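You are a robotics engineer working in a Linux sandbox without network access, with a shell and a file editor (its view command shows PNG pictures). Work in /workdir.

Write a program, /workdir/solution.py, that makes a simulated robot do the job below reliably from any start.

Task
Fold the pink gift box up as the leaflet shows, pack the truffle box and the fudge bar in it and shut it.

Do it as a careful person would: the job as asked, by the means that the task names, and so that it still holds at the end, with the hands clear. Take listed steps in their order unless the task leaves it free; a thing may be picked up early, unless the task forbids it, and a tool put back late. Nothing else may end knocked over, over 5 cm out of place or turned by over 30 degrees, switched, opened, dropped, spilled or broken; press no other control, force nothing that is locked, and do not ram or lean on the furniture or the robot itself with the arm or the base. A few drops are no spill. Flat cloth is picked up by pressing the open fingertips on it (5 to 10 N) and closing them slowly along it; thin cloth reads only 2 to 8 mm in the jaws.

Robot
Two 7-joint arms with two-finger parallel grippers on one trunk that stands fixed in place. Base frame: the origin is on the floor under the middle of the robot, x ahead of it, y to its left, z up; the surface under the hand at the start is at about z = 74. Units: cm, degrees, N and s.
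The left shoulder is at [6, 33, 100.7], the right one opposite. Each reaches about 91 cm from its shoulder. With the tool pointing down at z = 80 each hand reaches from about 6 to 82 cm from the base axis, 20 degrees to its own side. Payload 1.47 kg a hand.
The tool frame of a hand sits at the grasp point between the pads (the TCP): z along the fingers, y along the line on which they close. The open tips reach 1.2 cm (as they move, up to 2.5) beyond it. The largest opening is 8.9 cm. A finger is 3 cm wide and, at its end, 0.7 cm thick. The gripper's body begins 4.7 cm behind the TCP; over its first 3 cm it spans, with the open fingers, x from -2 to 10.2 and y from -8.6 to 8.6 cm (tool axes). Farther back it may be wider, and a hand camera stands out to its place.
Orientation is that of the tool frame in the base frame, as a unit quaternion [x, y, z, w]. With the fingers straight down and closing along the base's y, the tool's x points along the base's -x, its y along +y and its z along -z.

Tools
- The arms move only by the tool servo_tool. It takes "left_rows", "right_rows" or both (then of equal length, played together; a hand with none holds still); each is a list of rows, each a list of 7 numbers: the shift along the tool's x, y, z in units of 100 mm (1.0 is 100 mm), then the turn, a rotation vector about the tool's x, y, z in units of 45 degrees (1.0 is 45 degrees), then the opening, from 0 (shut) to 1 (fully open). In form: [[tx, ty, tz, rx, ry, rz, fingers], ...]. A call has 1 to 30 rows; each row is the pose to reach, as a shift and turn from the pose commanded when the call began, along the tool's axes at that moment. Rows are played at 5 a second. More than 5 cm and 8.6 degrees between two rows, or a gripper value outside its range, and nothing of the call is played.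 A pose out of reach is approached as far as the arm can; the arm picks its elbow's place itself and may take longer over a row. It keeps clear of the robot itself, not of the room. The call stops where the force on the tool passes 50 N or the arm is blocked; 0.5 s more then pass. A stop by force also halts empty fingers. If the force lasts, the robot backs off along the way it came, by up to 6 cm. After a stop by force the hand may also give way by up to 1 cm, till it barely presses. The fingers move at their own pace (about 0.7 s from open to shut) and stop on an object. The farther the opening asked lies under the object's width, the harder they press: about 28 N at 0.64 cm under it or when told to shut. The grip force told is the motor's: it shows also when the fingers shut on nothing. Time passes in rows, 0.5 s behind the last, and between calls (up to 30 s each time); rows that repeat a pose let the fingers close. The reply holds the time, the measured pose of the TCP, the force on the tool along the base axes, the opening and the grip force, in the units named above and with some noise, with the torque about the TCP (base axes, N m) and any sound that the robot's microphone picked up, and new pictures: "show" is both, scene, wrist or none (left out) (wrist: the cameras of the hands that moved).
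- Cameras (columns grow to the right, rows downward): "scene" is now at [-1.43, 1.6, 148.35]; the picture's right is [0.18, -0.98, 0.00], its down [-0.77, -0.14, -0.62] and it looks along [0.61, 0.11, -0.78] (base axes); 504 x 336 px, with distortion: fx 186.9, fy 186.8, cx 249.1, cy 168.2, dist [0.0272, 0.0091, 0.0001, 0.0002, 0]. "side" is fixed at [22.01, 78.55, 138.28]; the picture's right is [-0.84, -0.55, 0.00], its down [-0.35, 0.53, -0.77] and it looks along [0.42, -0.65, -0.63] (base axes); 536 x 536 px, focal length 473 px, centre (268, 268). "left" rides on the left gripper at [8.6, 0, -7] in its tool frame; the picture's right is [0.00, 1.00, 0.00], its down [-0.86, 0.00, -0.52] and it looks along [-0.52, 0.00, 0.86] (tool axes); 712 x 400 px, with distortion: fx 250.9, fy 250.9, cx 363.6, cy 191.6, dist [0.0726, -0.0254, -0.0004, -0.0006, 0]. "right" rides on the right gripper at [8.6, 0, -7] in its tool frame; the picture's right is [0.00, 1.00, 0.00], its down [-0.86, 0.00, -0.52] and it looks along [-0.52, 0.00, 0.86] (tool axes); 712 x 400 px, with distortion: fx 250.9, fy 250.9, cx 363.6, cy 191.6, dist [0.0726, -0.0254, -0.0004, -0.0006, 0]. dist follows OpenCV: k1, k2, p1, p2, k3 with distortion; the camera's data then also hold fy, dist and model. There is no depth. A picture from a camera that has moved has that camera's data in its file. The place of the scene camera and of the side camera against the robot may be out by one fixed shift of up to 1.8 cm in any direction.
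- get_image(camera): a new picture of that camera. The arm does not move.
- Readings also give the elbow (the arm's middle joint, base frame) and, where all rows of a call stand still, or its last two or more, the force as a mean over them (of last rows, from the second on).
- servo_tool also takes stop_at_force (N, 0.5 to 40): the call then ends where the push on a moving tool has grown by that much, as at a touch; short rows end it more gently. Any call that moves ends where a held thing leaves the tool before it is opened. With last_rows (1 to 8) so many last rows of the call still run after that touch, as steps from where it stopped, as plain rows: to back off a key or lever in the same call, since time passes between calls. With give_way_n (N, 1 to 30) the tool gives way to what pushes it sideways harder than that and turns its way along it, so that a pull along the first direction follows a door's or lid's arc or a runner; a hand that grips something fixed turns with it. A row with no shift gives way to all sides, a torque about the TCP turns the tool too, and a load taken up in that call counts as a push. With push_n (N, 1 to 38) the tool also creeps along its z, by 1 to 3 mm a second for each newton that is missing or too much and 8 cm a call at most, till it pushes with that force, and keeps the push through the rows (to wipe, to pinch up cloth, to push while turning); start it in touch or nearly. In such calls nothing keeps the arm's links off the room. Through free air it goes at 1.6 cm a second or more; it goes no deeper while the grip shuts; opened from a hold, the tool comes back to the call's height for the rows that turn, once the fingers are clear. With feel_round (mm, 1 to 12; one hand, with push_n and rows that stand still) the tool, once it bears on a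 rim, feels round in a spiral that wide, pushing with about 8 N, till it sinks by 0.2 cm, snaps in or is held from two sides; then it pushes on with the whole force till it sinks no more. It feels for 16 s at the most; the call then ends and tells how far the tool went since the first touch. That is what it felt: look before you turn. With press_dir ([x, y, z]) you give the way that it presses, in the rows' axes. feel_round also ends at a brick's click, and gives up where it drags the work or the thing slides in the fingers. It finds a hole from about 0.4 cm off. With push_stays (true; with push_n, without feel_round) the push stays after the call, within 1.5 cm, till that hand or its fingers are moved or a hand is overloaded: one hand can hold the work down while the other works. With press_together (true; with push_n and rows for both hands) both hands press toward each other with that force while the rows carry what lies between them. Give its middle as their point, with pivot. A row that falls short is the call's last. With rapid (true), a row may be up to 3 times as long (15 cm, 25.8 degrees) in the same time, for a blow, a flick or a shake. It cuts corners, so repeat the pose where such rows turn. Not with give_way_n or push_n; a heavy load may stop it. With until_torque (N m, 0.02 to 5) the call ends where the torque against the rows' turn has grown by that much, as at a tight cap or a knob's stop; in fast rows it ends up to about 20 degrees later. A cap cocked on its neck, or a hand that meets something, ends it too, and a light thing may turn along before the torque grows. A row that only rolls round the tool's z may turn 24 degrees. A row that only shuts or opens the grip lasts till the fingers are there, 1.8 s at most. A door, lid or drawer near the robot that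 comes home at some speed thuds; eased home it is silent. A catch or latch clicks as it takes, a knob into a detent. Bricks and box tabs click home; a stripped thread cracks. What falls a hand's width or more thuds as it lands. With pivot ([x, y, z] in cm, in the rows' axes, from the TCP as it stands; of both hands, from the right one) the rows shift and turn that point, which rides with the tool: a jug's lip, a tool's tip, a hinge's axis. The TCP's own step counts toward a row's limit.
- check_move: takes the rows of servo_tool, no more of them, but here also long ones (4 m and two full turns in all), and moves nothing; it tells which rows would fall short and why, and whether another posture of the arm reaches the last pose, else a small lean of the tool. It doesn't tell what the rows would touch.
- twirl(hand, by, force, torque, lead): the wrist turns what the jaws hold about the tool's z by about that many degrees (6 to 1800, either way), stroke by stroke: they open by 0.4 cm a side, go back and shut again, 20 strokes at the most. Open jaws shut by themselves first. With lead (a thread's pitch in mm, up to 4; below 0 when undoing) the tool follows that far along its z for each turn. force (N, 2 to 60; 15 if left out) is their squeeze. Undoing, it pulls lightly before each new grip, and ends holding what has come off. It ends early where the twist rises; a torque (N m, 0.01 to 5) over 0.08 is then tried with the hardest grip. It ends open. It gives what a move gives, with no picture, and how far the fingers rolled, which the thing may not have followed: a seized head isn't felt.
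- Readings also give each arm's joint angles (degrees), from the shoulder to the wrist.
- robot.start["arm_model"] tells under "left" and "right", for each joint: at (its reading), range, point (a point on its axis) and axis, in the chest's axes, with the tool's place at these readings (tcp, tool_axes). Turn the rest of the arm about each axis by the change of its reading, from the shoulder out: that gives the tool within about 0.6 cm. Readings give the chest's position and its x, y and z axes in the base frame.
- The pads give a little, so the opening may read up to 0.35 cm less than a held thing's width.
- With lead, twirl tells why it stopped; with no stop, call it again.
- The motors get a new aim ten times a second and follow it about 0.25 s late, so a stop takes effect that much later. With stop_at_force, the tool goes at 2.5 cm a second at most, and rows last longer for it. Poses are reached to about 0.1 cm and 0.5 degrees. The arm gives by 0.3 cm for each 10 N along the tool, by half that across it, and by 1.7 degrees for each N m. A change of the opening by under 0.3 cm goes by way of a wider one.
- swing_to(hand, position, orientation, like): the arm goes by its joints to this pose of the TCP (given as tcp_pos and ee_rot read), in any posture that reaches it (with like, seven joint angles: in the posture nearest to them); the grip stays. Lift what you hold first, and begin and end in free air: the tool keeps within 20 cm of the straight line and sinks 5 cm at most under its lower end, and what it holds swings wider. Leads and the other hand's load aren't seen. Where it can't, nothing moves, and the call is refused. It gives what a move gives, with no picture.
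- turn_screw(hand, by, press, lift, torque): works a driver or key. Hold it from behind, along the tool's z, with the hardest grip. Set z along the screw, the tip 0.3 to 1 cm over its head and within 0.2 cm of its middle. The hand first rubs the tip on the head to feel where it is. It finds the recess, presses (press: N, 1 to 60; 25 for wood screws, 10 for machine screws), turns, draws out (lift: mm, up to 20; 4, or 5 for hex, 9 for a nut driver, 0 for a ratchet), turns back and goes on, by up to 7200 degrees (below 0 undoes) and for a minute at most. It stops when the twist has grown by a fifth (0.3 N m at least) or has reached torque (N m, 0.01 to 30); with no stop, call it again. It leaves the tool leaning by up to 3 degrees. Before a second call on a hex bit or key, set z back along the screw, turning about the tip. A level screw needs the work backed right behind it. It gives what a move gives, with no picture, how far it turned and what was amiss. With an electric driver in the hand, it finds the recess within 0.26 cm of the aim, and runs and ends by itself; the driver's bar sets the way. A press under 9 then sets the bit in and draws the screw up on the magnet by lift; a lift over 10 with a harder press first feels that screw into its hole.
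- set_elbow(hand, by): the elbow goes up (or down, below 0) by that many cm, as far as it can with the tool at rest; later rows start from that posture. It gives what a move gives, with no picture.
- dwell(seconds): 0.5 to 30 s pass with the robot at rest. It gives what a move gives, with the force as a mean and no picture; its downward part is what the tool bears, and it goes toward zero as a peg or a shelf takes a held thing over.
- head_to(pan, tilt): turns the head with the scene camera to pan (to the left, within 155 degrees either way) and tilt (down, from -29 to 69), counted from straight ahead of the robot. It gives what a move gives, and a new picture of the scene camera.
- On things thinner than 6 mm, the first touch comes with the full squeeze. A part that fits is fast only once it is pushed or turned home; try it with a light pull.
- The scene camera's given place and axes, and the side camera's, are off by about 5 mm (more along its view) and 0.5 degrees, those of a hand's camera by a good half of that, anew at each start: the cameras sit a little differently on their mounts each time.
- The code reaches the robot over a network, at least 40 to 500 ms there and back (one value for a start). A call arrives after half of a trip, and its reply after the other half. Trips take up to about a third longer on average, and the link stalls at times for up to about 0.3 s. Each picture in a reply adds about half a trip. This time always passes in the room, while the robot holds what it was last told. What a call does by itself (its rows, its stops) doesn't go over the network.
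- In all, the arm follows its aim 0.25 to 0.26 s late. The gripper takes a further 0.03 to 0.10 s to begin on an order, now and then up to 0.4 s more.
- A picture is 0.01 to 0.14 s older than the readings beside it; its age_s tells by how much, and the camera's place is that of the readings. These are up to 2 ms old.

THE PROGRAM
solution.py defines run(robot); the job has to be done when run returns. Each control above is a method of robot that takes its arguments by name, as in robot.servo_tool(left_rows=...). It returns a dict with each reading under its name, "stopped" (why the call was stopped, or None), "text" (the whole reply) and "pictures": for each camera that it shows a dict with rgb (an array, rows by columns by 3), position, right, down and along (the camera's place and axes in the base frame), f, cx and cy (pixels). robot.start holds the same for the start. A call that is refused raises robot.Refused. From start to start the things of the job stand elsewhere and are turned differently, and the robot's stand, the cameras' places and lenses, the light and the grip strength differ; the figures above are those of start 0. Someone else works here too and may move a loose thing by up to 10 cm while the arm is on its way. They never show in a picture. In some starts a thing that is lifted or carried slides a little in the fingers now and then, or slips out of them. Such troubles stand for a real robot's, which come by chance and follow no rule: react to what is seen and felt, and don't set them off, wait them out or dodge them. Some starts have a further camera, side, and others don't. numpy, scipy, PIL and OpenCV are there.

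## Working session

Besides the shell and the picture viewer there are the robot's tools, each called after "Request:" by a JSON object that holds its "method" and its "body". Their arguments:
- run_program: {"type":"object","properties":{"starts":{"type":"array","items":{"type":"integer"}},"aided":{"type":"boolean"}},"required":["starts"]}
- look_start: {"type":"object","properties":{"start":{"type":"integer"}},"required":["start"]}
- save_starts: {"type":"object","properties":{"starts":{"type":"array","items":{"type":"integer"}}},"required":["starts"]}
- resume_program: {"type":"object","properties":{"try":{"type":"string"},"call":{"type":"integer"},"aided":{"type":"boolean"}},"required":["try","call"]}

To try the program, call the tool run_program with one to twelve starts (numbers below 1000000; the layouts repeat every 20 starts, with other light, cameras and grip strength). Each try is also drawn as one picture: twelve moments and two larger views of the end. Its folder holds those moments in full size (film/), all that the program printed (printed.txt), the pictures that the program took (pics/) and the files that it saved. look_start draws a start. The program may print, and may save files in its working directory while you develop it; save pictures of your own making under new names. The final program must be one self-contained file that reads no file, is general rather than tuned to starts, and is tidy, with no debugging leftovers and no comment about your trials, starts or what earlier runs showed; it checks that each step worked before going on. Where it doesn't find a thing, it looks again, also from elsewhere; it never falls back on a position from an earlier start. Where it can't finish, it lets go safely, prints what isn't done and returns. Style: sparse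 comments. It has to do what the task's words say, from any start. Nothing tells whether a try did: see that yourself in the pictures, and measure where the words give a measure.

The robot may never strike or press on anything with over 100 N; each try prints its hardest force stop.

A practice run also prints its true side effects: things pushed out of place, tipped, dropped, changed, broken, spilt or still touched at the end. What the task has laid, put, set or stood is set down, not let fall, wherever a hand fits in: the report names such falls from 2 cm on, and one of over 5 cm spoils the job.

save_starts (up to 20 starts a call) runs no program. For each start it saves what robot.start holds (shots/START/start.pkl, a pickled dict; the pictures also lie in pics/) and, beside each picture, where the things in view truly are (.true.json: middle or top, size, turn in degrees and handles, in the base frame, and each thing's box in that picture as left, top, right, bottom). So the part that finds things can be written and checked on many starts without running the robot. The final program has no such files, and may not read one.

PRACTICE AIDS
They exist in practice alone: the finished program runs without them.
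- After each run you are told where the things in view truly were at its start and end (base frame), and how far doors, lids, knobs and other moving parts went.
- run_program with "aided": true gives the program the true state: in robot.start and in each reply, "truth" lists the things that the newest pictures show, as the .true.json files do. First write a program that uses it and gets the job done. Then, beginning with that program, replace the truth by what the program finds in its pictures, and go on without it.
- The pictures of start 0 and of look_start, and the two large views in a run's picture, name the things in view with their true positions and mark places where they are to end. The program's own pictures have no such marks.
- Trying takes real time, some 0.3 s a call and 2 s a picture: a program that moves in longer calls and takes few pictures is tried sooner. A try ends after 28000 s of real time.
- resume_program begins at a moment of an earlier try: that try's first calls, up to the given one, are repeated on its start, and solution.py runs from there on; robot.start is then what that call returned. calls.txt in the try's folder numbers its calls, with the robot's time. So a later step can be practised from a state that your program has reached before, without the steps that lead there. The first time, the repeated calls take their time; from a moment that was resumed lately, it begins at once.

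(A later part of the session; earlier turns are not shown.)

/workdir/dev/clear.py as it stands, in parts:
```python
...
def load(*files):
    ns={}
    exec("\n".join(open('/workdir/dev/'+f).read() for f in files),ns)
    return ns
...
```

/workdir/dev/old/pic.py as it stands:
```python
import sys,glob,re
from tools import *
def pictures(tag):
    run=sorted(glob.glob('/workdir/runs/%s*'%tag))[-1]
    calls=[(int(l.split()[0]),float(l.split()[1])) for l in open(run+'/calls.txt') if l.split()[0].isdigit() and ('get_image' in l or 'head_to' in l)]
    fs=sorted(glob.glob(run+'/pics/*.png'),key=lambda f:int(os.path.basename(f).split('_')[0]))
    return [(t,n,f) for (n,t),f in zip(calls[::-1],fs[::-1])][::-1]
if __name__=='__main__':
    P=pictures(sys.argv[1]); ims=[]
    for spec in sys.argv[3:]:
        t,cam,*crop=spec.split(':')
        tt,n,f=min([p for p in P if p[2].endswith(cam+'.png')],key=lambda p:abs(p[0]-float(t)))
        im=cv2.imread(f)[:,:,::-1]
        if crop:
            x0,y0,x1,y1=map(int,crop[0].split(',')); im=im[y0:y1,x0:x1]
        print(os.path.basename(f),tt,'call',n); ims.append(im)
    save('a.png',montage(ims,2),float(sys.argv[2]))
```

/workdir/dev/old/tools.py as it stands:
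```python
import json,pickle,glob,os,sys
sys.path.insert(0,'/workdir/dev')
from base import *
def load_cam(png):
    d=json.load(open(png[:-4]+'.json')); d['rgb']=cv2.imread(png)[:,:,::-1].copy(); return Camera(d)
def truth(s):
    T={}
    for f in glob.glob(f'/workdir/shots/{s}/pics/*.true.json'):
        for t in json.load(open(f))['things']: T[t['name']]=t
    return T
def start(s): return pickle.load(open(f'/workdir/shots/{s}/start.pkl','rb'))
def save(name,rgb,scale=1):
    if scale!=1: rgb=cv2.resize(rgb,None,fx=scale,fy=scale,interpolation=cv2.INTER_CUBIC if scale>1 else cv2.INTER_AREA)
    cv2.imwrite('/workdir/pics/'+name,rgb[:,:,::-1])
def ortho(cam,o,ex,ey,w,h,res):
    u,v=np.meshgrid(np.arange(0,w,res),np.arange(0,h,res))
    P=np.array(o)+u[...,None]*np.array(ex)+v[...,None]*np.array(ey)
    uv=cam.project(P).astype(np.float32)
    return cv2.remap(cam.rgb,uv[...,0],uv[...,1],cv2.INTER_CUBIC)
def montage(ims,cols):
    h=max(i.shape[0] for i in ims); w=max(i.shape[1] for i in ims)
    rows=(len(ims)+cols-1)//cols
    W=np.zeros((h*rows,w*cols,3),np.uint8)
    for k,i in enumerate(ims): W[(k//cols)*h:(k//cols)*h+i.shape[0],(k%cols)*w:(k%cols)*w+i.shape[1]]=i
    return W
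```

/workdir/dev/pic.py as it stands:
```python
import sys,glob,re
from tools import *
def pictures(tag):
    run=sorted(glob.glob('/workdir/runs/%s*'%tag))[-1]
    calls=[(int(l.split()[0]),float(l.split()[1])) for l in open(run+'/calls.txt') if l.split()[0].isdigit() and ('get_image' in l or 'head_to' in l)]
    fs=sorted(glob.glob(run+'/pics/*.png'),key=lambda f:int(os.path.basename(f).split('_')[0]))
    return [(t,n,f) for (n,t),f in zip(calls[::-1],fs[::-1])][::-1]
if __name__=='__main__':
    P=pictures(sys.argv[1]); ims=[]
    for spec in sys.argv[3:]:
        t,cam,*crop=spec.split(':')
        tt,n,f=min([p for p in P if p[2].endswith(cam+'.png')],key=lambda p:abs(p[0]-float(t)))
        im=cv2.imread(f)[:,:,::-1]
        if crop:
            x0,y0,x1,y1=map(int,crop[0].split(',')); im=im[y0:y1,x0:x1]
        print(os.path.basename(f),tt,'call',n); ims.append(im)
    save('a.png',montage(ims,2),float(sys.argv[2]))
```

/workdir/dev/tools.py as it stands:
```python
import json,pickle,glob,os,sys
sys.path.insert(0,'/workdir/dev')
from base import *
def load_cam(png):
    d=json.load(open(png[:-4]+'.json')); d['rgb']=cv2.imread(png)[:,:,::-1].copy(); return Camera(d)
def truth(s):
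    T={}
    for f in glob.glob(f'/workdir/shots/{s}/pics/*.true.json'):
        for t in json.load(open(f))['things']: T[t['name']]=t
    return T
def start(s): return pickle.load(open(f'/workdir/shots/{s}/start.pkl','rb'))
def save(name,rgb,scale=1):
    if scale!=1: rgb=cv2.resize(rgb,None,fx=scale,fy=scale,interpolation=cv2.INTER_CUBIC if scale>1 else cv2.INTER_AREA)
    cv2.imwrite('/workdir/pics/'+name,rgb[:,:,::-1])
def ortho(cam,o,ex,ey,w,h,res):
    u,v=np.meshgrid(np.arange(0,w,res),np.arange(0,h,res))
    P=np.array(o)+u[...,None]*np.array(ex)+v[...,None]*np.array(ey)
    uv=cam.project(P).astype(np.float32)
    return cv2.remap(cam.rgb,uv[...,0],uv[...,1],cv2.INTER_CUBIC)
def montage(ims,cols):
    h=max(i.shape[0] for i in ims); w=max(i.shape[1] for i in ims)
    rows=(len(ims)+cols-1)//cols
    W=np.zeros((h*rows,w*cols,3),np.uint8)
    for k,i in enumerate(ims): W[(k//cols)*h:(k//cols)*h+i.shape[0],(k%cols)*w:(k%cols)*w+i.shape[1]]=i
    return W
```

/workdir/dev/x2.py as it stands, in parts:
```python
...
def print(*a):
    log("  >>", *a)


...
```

Request:
{"method": "run_program", "body": {"starts": [7], "aided": true}}

```text
start 7: the program crashed; ended at 2 s after 1 calls; force stops 0; side effects: none; picture: runs/040_start7/film.png
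truly, at the start (base frame, cm): pink gift box middle [48.2, 17.1, 74.1], turned -87.0 degrees; truffle box middle [61.8, -11.3, 76.1], turned 131.0 degrees; pink gift box inside top [48.6, 17.2, 74.3], turned -87.0 degrees; fudge bar middle [54.0, -19.0, 76.1], turned 138.0 degrees; pink gift box left front ear middle [37.7, 30.0, 74.1], turned to -0.0 degrees (shut 90.0, open 0.0); pink gift box left outer wall middle [47.4, 31.1, 74.1], turned to 0.0 degrees (shut 90.0, open 0.0); pink gift box right inner wall middle [49.5, -3.7, 74.1], turned to 0.0 degrees (shut 90.0, open 0.0); pink gift box left wall top middle [47.2, 34.6, 74.1], turned to 0.0 degrees (shut 90.0, open 0.0); marble slab middle [57.9, -15.2, 74.6], turned 135.0 degrees; pink gift box front wall middle [38.4, 16.6, 74.1], turned to 0.0 degrees (shut 90.0, open 0.0); pink gift box left inner wall middle [47.0, 38.0, 74.1], turned to 0.0 degrees (shut 90.0, open 0.0); pink gift box right wall top middle [49.3, -0.3, 74.1], turned to 0.0 degrees (shut 90.0, open 0.0); pink gift box left back ear middle [57.1, 31.2, 74.1], turned to 0.0 degrees (shut 90.0, open 0.0); pink gift box right front ear middle [39.4, 3.1, 74.1], turned to -0.0 degrees (shut 90.0, open 0.0); pink gift box right outer wall middle [49.0, 3.2, 74.1], turned to 0.0 degrees (shut 90.0, open 0.0); pink gift box back wall middle [58.0, 17.7, 74.1], turned to -0.0 degrees (shut 90.0, open 0.0)
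truly, at the end (base frame, cm): pink gift box middle [48.2, 17.1, 74.1], turned -87.0 degrees; truffle box middle [61.8, -11.3, 76.1], turned 131.0 degrees; pink gift box inside top [48.6, 17.2, 74.3], turned -87.0 degrees; fudge bar middle [54.0, -19.0, 76.1], turned 138.0 degrees; pink gift box left wall top middle [47.2, 34.6, 74.1], turned to 0.0 degrees (shut 90.0, open 0.0); pink gift box left outer wall middle [47.4, 31.1, 74.1], turned to 0.0 degrees (shut 90.0, open 0.0); pink gift box left inner wall middle [47.0, 38.0, 74.1], turned to 0.0 degrees (shut 90.0, open 0.0); pink gift box left back ear middle [57.1, 31.2, 74.1], turned to 0.0 degrees (shut 90.0, open 0.0); pink gift box left front ear middle [37.7, 30.0, 74.1], turned to -0.0 degrees (shut 90.0, open 0.0); pink gift box back wall middle [58.0, 17.7, 74.1], turned to -0.0 degrees (shut 90.0, open 0.0); pink gift box front wall middle [38.4, 16.6, 74.1], turned to 0.0 degrees (shut 90.0, open 0.0); pink gift box left lid wing middle [67.1, 30.4, 74.1], turned to 0.0 degrees (shut 90.0, open 0.0); pink gift box right inner wall middle [49.5, -3.7, 74.1], turned to 0.0 degrees (shut 90.0, open 0.0); marble slab middle [57.9, -15.2, 74.6], turned 135.0 degrees; pink gift box right wall top middle [49.3, -0.3, 74.1], turned to 0.0 degrees (shut 90.0, open 0.0); pink gift box lid middle [67.6, 18.3, 74.1], turned to 0.0 degrees (shut 90.0, open 0.0)
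truly, parts that move: pink gift box left front ear turns from 90 (shut) to 0 (open) degrees: -0 at the start, -0 to -0 on the way, -0 at the end; pink gift box left outer wall turns from 90 (shut) to 0 (open) degrees: 0 at the start, 0 to 0 on the way, 0 at the end; pink gift box right inner wall turns from 90 (shut) to 0 (open) degrees: 0 at the start, 0 to 0 on the way, 0 at the end; pink gift box left wall top turns from 90 (shut) to 0 (open) degrees: 0 at the start, 0 to 0 on the way, 0 at the end; pink gift box front wall turns from 90 (shut) to 0 (open) degrees: 0 at the start, 0 to 0 on the way, 0 at the end; pink gift box left inner wall turns from 90 (shut) to 0 (open) degrees: 0 at the start, 0 to 0 on the way, 0 at the end; pink gift box right wall top turns from 90 (shut) to 0 (open) degrees: 0 at the start, 0 to 0 on the way, 0 at the end; pink gift box left back ear turns from 90 (shut) to 0 (open) degrees: 0 at the start, 0 to 0 on the way, 0 at the end
Traceback (most recent call last):
  File "solution.py", line 1803, in run
    if not attempt(job, *step):
           ~~~~~~~^^^^^^^^^^^^
  File "solution.py", line 1590, in attempt
    step(job)
    ~~~~^^^^^
  File "solution.py", line 797, in survey
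    arms.swing(hand, poses[hand])
    ~~~~~~~~~~^^^^^^^^^^^^^^^^^^^
  File "solution.py", line 224, in swing
    self.last = self.robot.swing_to(**goal, **wish)
                ~~~~~~~~~~~~~~~~~~~^^^^^^^^^^^^^^^^
  File "solution.py", line 1674, in call
    log("   swing", k["hand"], np.round(k["like"]).astype(int).tolist(), r["stopped"] or "")
    ~~~^^^^^^^^^^^^^^^^^^^^^^^^^^^^^^^^^^^^^^^^^^^^^^^^^^^^^^^^^^^^^^^^^^^^^^^^^^^^^^^^^^^^^
  File "solution.py", line 1619, in log
    print(*a, file=f)
    ~~~~~^^^^^^^^^^^^
TypeError: print() got an unexpected keyword argument 'file'
```

```bash
cd /workdir/dev; ./lg 1 240
```

```text
== 040_start7/
```

```bash
cd /workdir/dev && sed -i 's/        print(\*a, file=f)/        f.write(" ".join(map(str, a)) + "\\n")/' aid.py && ./mk
```

```text
(no output)
```

Request:
{"method": "run_program", "body": {"starts": [7], "aided": true}}

```text
start 7: the program ran to its end; ended at 582 s after 276 calls; force stops 0; side effects: gift slab was pushed out of place; picture: runs/041_start7/film.png
truly, at the start (base frame, cm): pink gift box middle [48.2, 17.1, 74.1], turned -87.0 degrees; truffle box middle [61.8, -11.3, 76.1], turned 131.0 degrees; pink gift box inside top [48.6, 17.2, 74.3], turned -87.0 degrees; fudge bar middle [54.0, -19.0, 76.1], turned 138.0 degrees; pink gift box left front ear middle [37.7, 30.0, 74.1], turned to -0.0 degrees (shut 90.0, open 0.0); pink gift box left outer wall middle [47.4, 31.1, 74.1], turned to 0.0 degrees (shut 90.0, open 0.0); pink gift box right inner wall middle [49.5, -3.7, 74.1], turned to 0.0 degrees (shut 90.0, open 0.0); pink gift box left wall top middle [47.2, 34.6, 74.1], turned to 0.0 degrees (shut 90.0, open 0.0); marble slab middle [57.9, -15.2, 74.6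], turned 135.0 degrees; pink gift box front wall middle [38.4, 16.6, 74.1], turned to 0.0 degrees (shut 90.0, open 0.0); pink gift box left inner wall middle [47.0, 38.0, 74.1], turned to 0.0 degrees (shut 90.0, open 0.0); pink gift box right wall top middle [49.3, -0.3, 74.1], turned to 0.0 degrees (shut 90.0, open 0.0); pink gift box left back ear middle [57.1, 31.2, 74.1], turned to 0.0 degrees (shut 90.0, open 0.0); pink gift box right front ear middle [39.4, 3.1, 74.1], turned to -0.0 degrees (shut 90.0, open 0.0); pink gift box right outer wall middle [49.0, 3.2, 74.1], turned to 0.0 degrees (shut 90.0, open 0.0); pink gift box back wall middle [58.0, 17.7, 74.1], turned to -0.0 degrees (shut 90.0, open 0.0)
truly, at the end (base frame, cm): pink gift box middle [42.4, 21.9, 74.1], turned -55.0 degrees; truffle box middle [54.8, -14.3, 76.1], turned 151.0 degrees; pink gift box inside top [42.8, 22.1, 74.3], turned -55.0 degrees; fudge bar middle [50.0, -24.1, 76.1], turned 157.0 degrees; pink gift box left lid wing middle [45.2, 38.6, 86.0], turned to 0.4 degrees (shut 90.0, open 0.0); pink gift box left inner wall middle [31.5, 37.4, 80.0], turned to 1.0 degrees (shut 90.0, open 0.0); pink gift box left back ear middle [40.2, 34.3, 78.1], turned to 71.6 degrees (shut 90.0, open 0.0); pink gift box tuck flap middle [55.1, 30.8, 94.4], turned to 0.7 degrees (shut 90.0, open 0.0); pink gift box left wall top middle [33.0, 35.2, 78.0], turned to 1.0 degrees (shut 90.0, open 0.0); pink gift box right inner wall middle [49.9, 11.3, 81.0], turned to 59.5 degrees (shut 90.0, open 0.0); pink gift box right front ear middle [45.2, 10.7, 77.6], turned to 85.7 degrees (shut 90.0, open 0.0); pink gift box right wall top middle [51.4, 9.3, 78.8], turned to 41.9 degrees (shut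 90.0, open 0.0); pink gift box lid middle [52.1, 28.7, 85.8], turned to 1.0 degrees (shut 90.0, open 0.0); pink gift box left outer wall middle [34.7, 32.8, 76.0], turned to 35.0 degrees (shut 90.0, open 0.0); pink gift box right outer wall middle [50.0, 11.1, 76.3], turned to 43.5 degrees (shut 90.0, open 0.0); pink gift box left front ear middle [32.9, 28.2, 77.6], turned to 87.2 degrees (shut 90.0, open 0.0)
truly, parts that move: pink gift box left front ear turns from 90 (shut) to 0 (open) degrees: -0 at the start, -69 to 166.4 on the way, 87.2 at the end; pink gift box left outer wall turns from 90 (shut) to 0 (open) degrees: 0 at the start, -0.1 to 90.1 on the way, 35 at the end; pink gift box right inner wall turns from 90 (shut) to 0 (open) degrees: 0 at the start, -0.1 to 110.6 on the way, 59.5 at the end; pink gift box left wall top turns from 90 (shut) to 0 (open) degrees: 0 at the start, -0.3 to 7.4 on the way, 1 at the end; pink gift box front wall turns from 90 (shut) to 0 (open) degrees: 0 at the start, 0 to 158.7 on the way, 81.3 at the end; pink gift box left inner wall turns from 90 (shut) to 0 (open) degrees: 0 at the start, 0 to 6.7 on the way, 1 at the end; pink gift box right wall top turns from 90 (shut) to 0 (open) degrees: 0 at the start, -0.1 to 77.8 on the way, 41.9 at the end; pink gift box left back ear turns from 90 (shut) to 0 (open) degrees: 0 at the start, -2 to 138 on the way, 71.6 at the end
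```

```bash
cd /workdir/dev; ./lg 1 240
```

```text
== 041_start7/
   swing left [0, -7, 0, 132, 0, 54, -125] 
   swing right [40, 18, 1, 102, 0, 60, -125] 
#1 folding the front wall up @13 t=13 real=22 (48,17,-86)
  drag 467/615 w3 [24 t=38]  moved [4.3, -0.5] -0.7 | err -0.08 -0.01 0.3 
  approach 218/332 w8 [30 t=48]  | err -0.07 -0.06 0.0 
  lift_flap 118/203 w11 [37 t=57]  | err -0.03 -0.08 0.1 
  raise_front 83/104 w7 [48 t=75] front=31 moved [-0.0, 0.5] -0.9 | err 0.10 0.05 0.1 
  raise_front 533/650 w3 [55 t=92] front=81 Lfe=-32 Rfe=-32 | err -0.10 0.06 0.3 
#2 folding the back wall up @55 t=92 real=173 (49,17,-28)
  approach 384/469 w3 [58 t=99]  | err -0.13 0.04 0.1 
   swing right [6, -3, -1, 134, 65, 64, -124] 
  bring 513/632 w3 [68 t=118]  | err -0.06 0.11 0.3 
  approach 183/267 w3 [72 t=123]  | err 0.04 0.02 0.3 
  lift_flap 77/106 w12 [76 t=127]  | err -0.14 0.15 0.0 
  raise_back 105/148 w6 [90 t=153] back=24 | err 0.07 0.19 0.4 
  raise_back 420/540 w5 [98 t=172] back=64 | err -0.01 0.06 0.2 
#3 folding the ears in @98 t=172 real=320 (51,14,-0)
  approach 310/393 w3 [101 t=178]  | err -0.02 0.15 -0.1 
  bring 469/558 w4 [109 t=197] back=58 | err -0.05 -0.08 0.3 
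  approach 350/415 w3 [112 t=199]  | err -0.01 -0.07 0.4 
  fold_ears 217/289 w4 [119 t=216] Lfe=-19 lid=-1 Rbe=71 | err 0.02 0.08 -0.0 Lfe+12
  fold_ears 211/294 w4 [124 t=230] Rfe=94 | err 0.03 0.04 0.0 Lfe+14 Rfe+8
  approach 288/357 w5 [129 t=236] front=83 Lfe=-28 Rfe=88 | err -0.08 -0.11 0.3 
  fold_ears 192/254 w4 [136 t=253] back=59 lid=-2 Lbe=73 | err -0.19 0.01 0.6 
  fold_ears 194/265 w4 [141 t=267] Lfe=94 | err -0.23 -0.04 0.3 Lfe+7
#4 folding the side walls up @143 t=273 real=536 (49,20,-89)
  approach 298/386 w2 [146 t=275] front=83 | err -0.15 -0.06 0.3 Lfe+4
  raise_sides 42/58 w6 [151 t=283] Rfe=89 | err -0.15 0.10 0.5 Lfe+4
  raise_sides 167/242 w5 [157 t=296] Lo=46 | err -0.23 -0.07 0.2 
  approach 285/366 w4 [163 t=304] Lfe=87 | err -0.02 -0.10 0.3 
  raise_sides 47/58 w3 [168 t=312] Lfe=90 back=60 | err 0.14 -0.03 0.2 
  raise_sides 158/242 w9 [174 t=326] Ro=19 | err 0.05 0.03 0.1 Ro+14
  >> folding the side walls up: it did not work
  attempt 346/483 w6 [179 t=332]  | err -0.12 -0.05 0.2 Ro+11 Rt-22
  approach 298/386 w5 [182 t=349] Lo=44 Lt=1 Li=1 | err -0.06 -0.04 0.3 Ro+11 Rt-20
  raise_sides 48/97 w8 [187 t=357] back=60 Ro=12 | err -0.07 -0.02 0.4 Ro+7 Rt-19 Ri+4
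   swing right [19, -6, -1, 137, 71, 56, -121] 
  raise_sides 153/232 w6 [195 t=374] Ro=41 Lw=6 Rt=8 Ri=9 | err 0.02 0.07 -0.2 Ro+6 Rt-17 Ri+6
#5 rolling the right wall in @198 t=381 real=753 (48,21,-89)
  approach 348/518 w7 [201 t=383] Lw=1 | err 0.04 0.01 -0.0 Ro+5 Rt-15 Ri+8
  roll_side 211/364 w24 [209 t=402] Lo=40 Ro=83 tuck=9 Rt=16 Ri=15 moved [-0.2, -0.3] -0.3 | err 0.05 0.07 0.2 lid-4 tuck+8 Lbe-10 Ro+5 Rt-18 Ri+11
  roll_side 193/338 w13 [217 t=416] Lbe=82 Ro=49 Rt=58 Ri=38 moved [0.0, -0.3] -0.3 | err 0.07 -0.04 -0.0 tuck+8 Rt+15 Ri-22 Rbe+5
  >> rolling the right wall in: the right wall sprang open
   swing right [19, -6, -2, 138, 71, 55, -120] 
  attempt 277/401 w10 [224 t=428] Lfe=37 Rfe=60 back=66 lid=1 Rbe=66 Lbe=74 tuck=3 Rt=55 moved [-0.8, -1.0] 8.1 | err -0.16 -0.02 0.3 Lfe-50 Rt+13 Ri-19 Rfe-26 Rbe-4 Rw-4
  approach 240/372 w21 [227 t=444] Ri=44 | err 0.02 0.06 0.1 Lfe-52 Rt+16 Ri-16 Rfe-25
  roll_side 160/382 w39 [235 t=462] Ro=65 Lw=-2 | err 0.00 0.18 0.5 lid-4 Lbe-10 Ro+19 Rt-35 Ri-53 Rbe+5
  >> rolling the right wall in: the right wall did not come up
   swing right [21, -8, -2, 140, 72, 54, -120] 
  attempt 252/396 w22 [242 t=475] Lfe=6 Rfe=74 back=63 Lbe=46 Lo=31 Ro=54 Lw=13 Rt=77 Ri=16 Rw=25 moved [0.1, -0.7] 8.6 | err 0.92 0.14 0.4 Lo-5 Lfe-81 Lbe-26 Lw+13 Ro+8 Rt+35 Ri-44 Rfe-12 Rbe+20
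  approach 235/380 w31 [245 t=491] Lo=34 Ro=48 Lt=2 Lw=5 Rt=79 Rw=10 moved [-0.6, -0.1] -0.1 | err 0.33 0.03 0.2 tuck+5 Lfe-80 Lbe-24 Lw+5 Rt+37 Ri-42 Rfe-12
  roll_side 171/372 w63? 405/789 w47? 411/789 w61? [254 t=510] Lfe=12 Rfe=86 Lo=37 Ro=63 tuck=3 Lt=-1 Li=-2 Lw=-2 Rw=-1 | err 0.05 0.10 0.3 lid-4 Lbe-36 Ro+18 Rt-36 Ri-55 Rbe+7
  >> rolling the right wall in: the right wall did not come up
   swing right [24, -10, -3, 142, 73, 53, -120] 
  attempt 297/454 w11 [261 t=530] Lfe=46 back=64 Rbe=70 Lbe=64 Ro=44 Lw=2 Rt=89 Ri=9 Rw=5 moved [-0.7, -1.3] 8.3 | err 0.04 -0.00 -0.0 tuck+4 Lfe-41 Lbe-7 Rt+48 Ri-50
  approach 252/428 w34 [264 t=546] front=78 Lbe=67 Lt=3 Li=2 | err 0.09 -0.06 0.1 tuck+4 Lfe-43 Lbe-4 Rt+46 Ri-50
  roll_side 157/362 w61? 401/791 w55? 387/767 w40? [273 t=565] front=81 Rfe=86 Ro=61 Lt=0 Li=-0 Ri=8 Rw=-3 | err 0.11 0.06 -0.1 lid-4 Lbe-16 Ro+18 Rt-34 Ri-52
  >> rolling the right wall in: the right wall did not come up
FAILED rolling the right wall in 276
```

```bash
cd /workdir/dev; sed -n '163,200p' ../runs/041_start7/calls.txt | cut -c1-150; python3 - <<'E'
import pickle,numpy as np
R=pickle.load(open('/workdir/runs/041_start7/sees.pkl','rb'))
for r in R:
    T=r['T']; 
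    if 'marble slab' in T: print(r['call'],np.round(T['marble slab']['centre'],1),T['marble slab']['yaw'],end=' | ')
E
python3 pic.py 041 1 312:right 312:left 326:right 332:left
```

```text
163 304.7 s get_image
164 308.2 s servo_tool
165 310.0 s servo_tool
166 312.2 s servo_tool
167 312.3 s get_image
168 312.4 s get_image
169 313.9 s servo_tool
170 320.5 s servo_tool
171 321.4 s servo_tool
172 323.8 s servo_tool
173 325.6 s servo_tool
174 325.7 s get_image
175 328.3 s servo_tool
176 329.9 s servo_tool
177 332.3 s servo_tool
178 332.4 s get_image
179 332.6 s get_image
180 348.8 s servo_tool
181 348.9 s get_image
182 349.1 s get_image
183 352.8 s servo_tool
184 354.6 s servo_tool
185 356.8 s servo_tool
186 356.9 s get_image
187 357.1 s get_image
188 358.6 s servo_tool
189 365.2 s servo_tool
190 366.0 s servo_tool
191 368.4 s servo_tool
192 370.2 s servo_tool
193 373.2 s swing_to
194 374.2 s servo_tool
195 374.3 s get_image
196 377.1 s servo_tool
197 378.6 s servo_tool
198 381.0 s servo_tool
199 383.1 s servo_tool
200 383.2 s get_image
55 [ 57.9 -15.2  74.6] 135.0 | 68 [ 57.9 -15.2  74.6] 135.0 | 98 [ 57.9 -15.2  74.6] 135.0 | 168 [ 52.4 -19.2  74.6] 154.0 | 187 [ 52.4 -19.2  74.6] 154.0 | 200_right.png 312.4 call 168
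199_left.png 312.3 call 167
207_right.png 325.7 call 174
211_left.png 332.4 call 178
```

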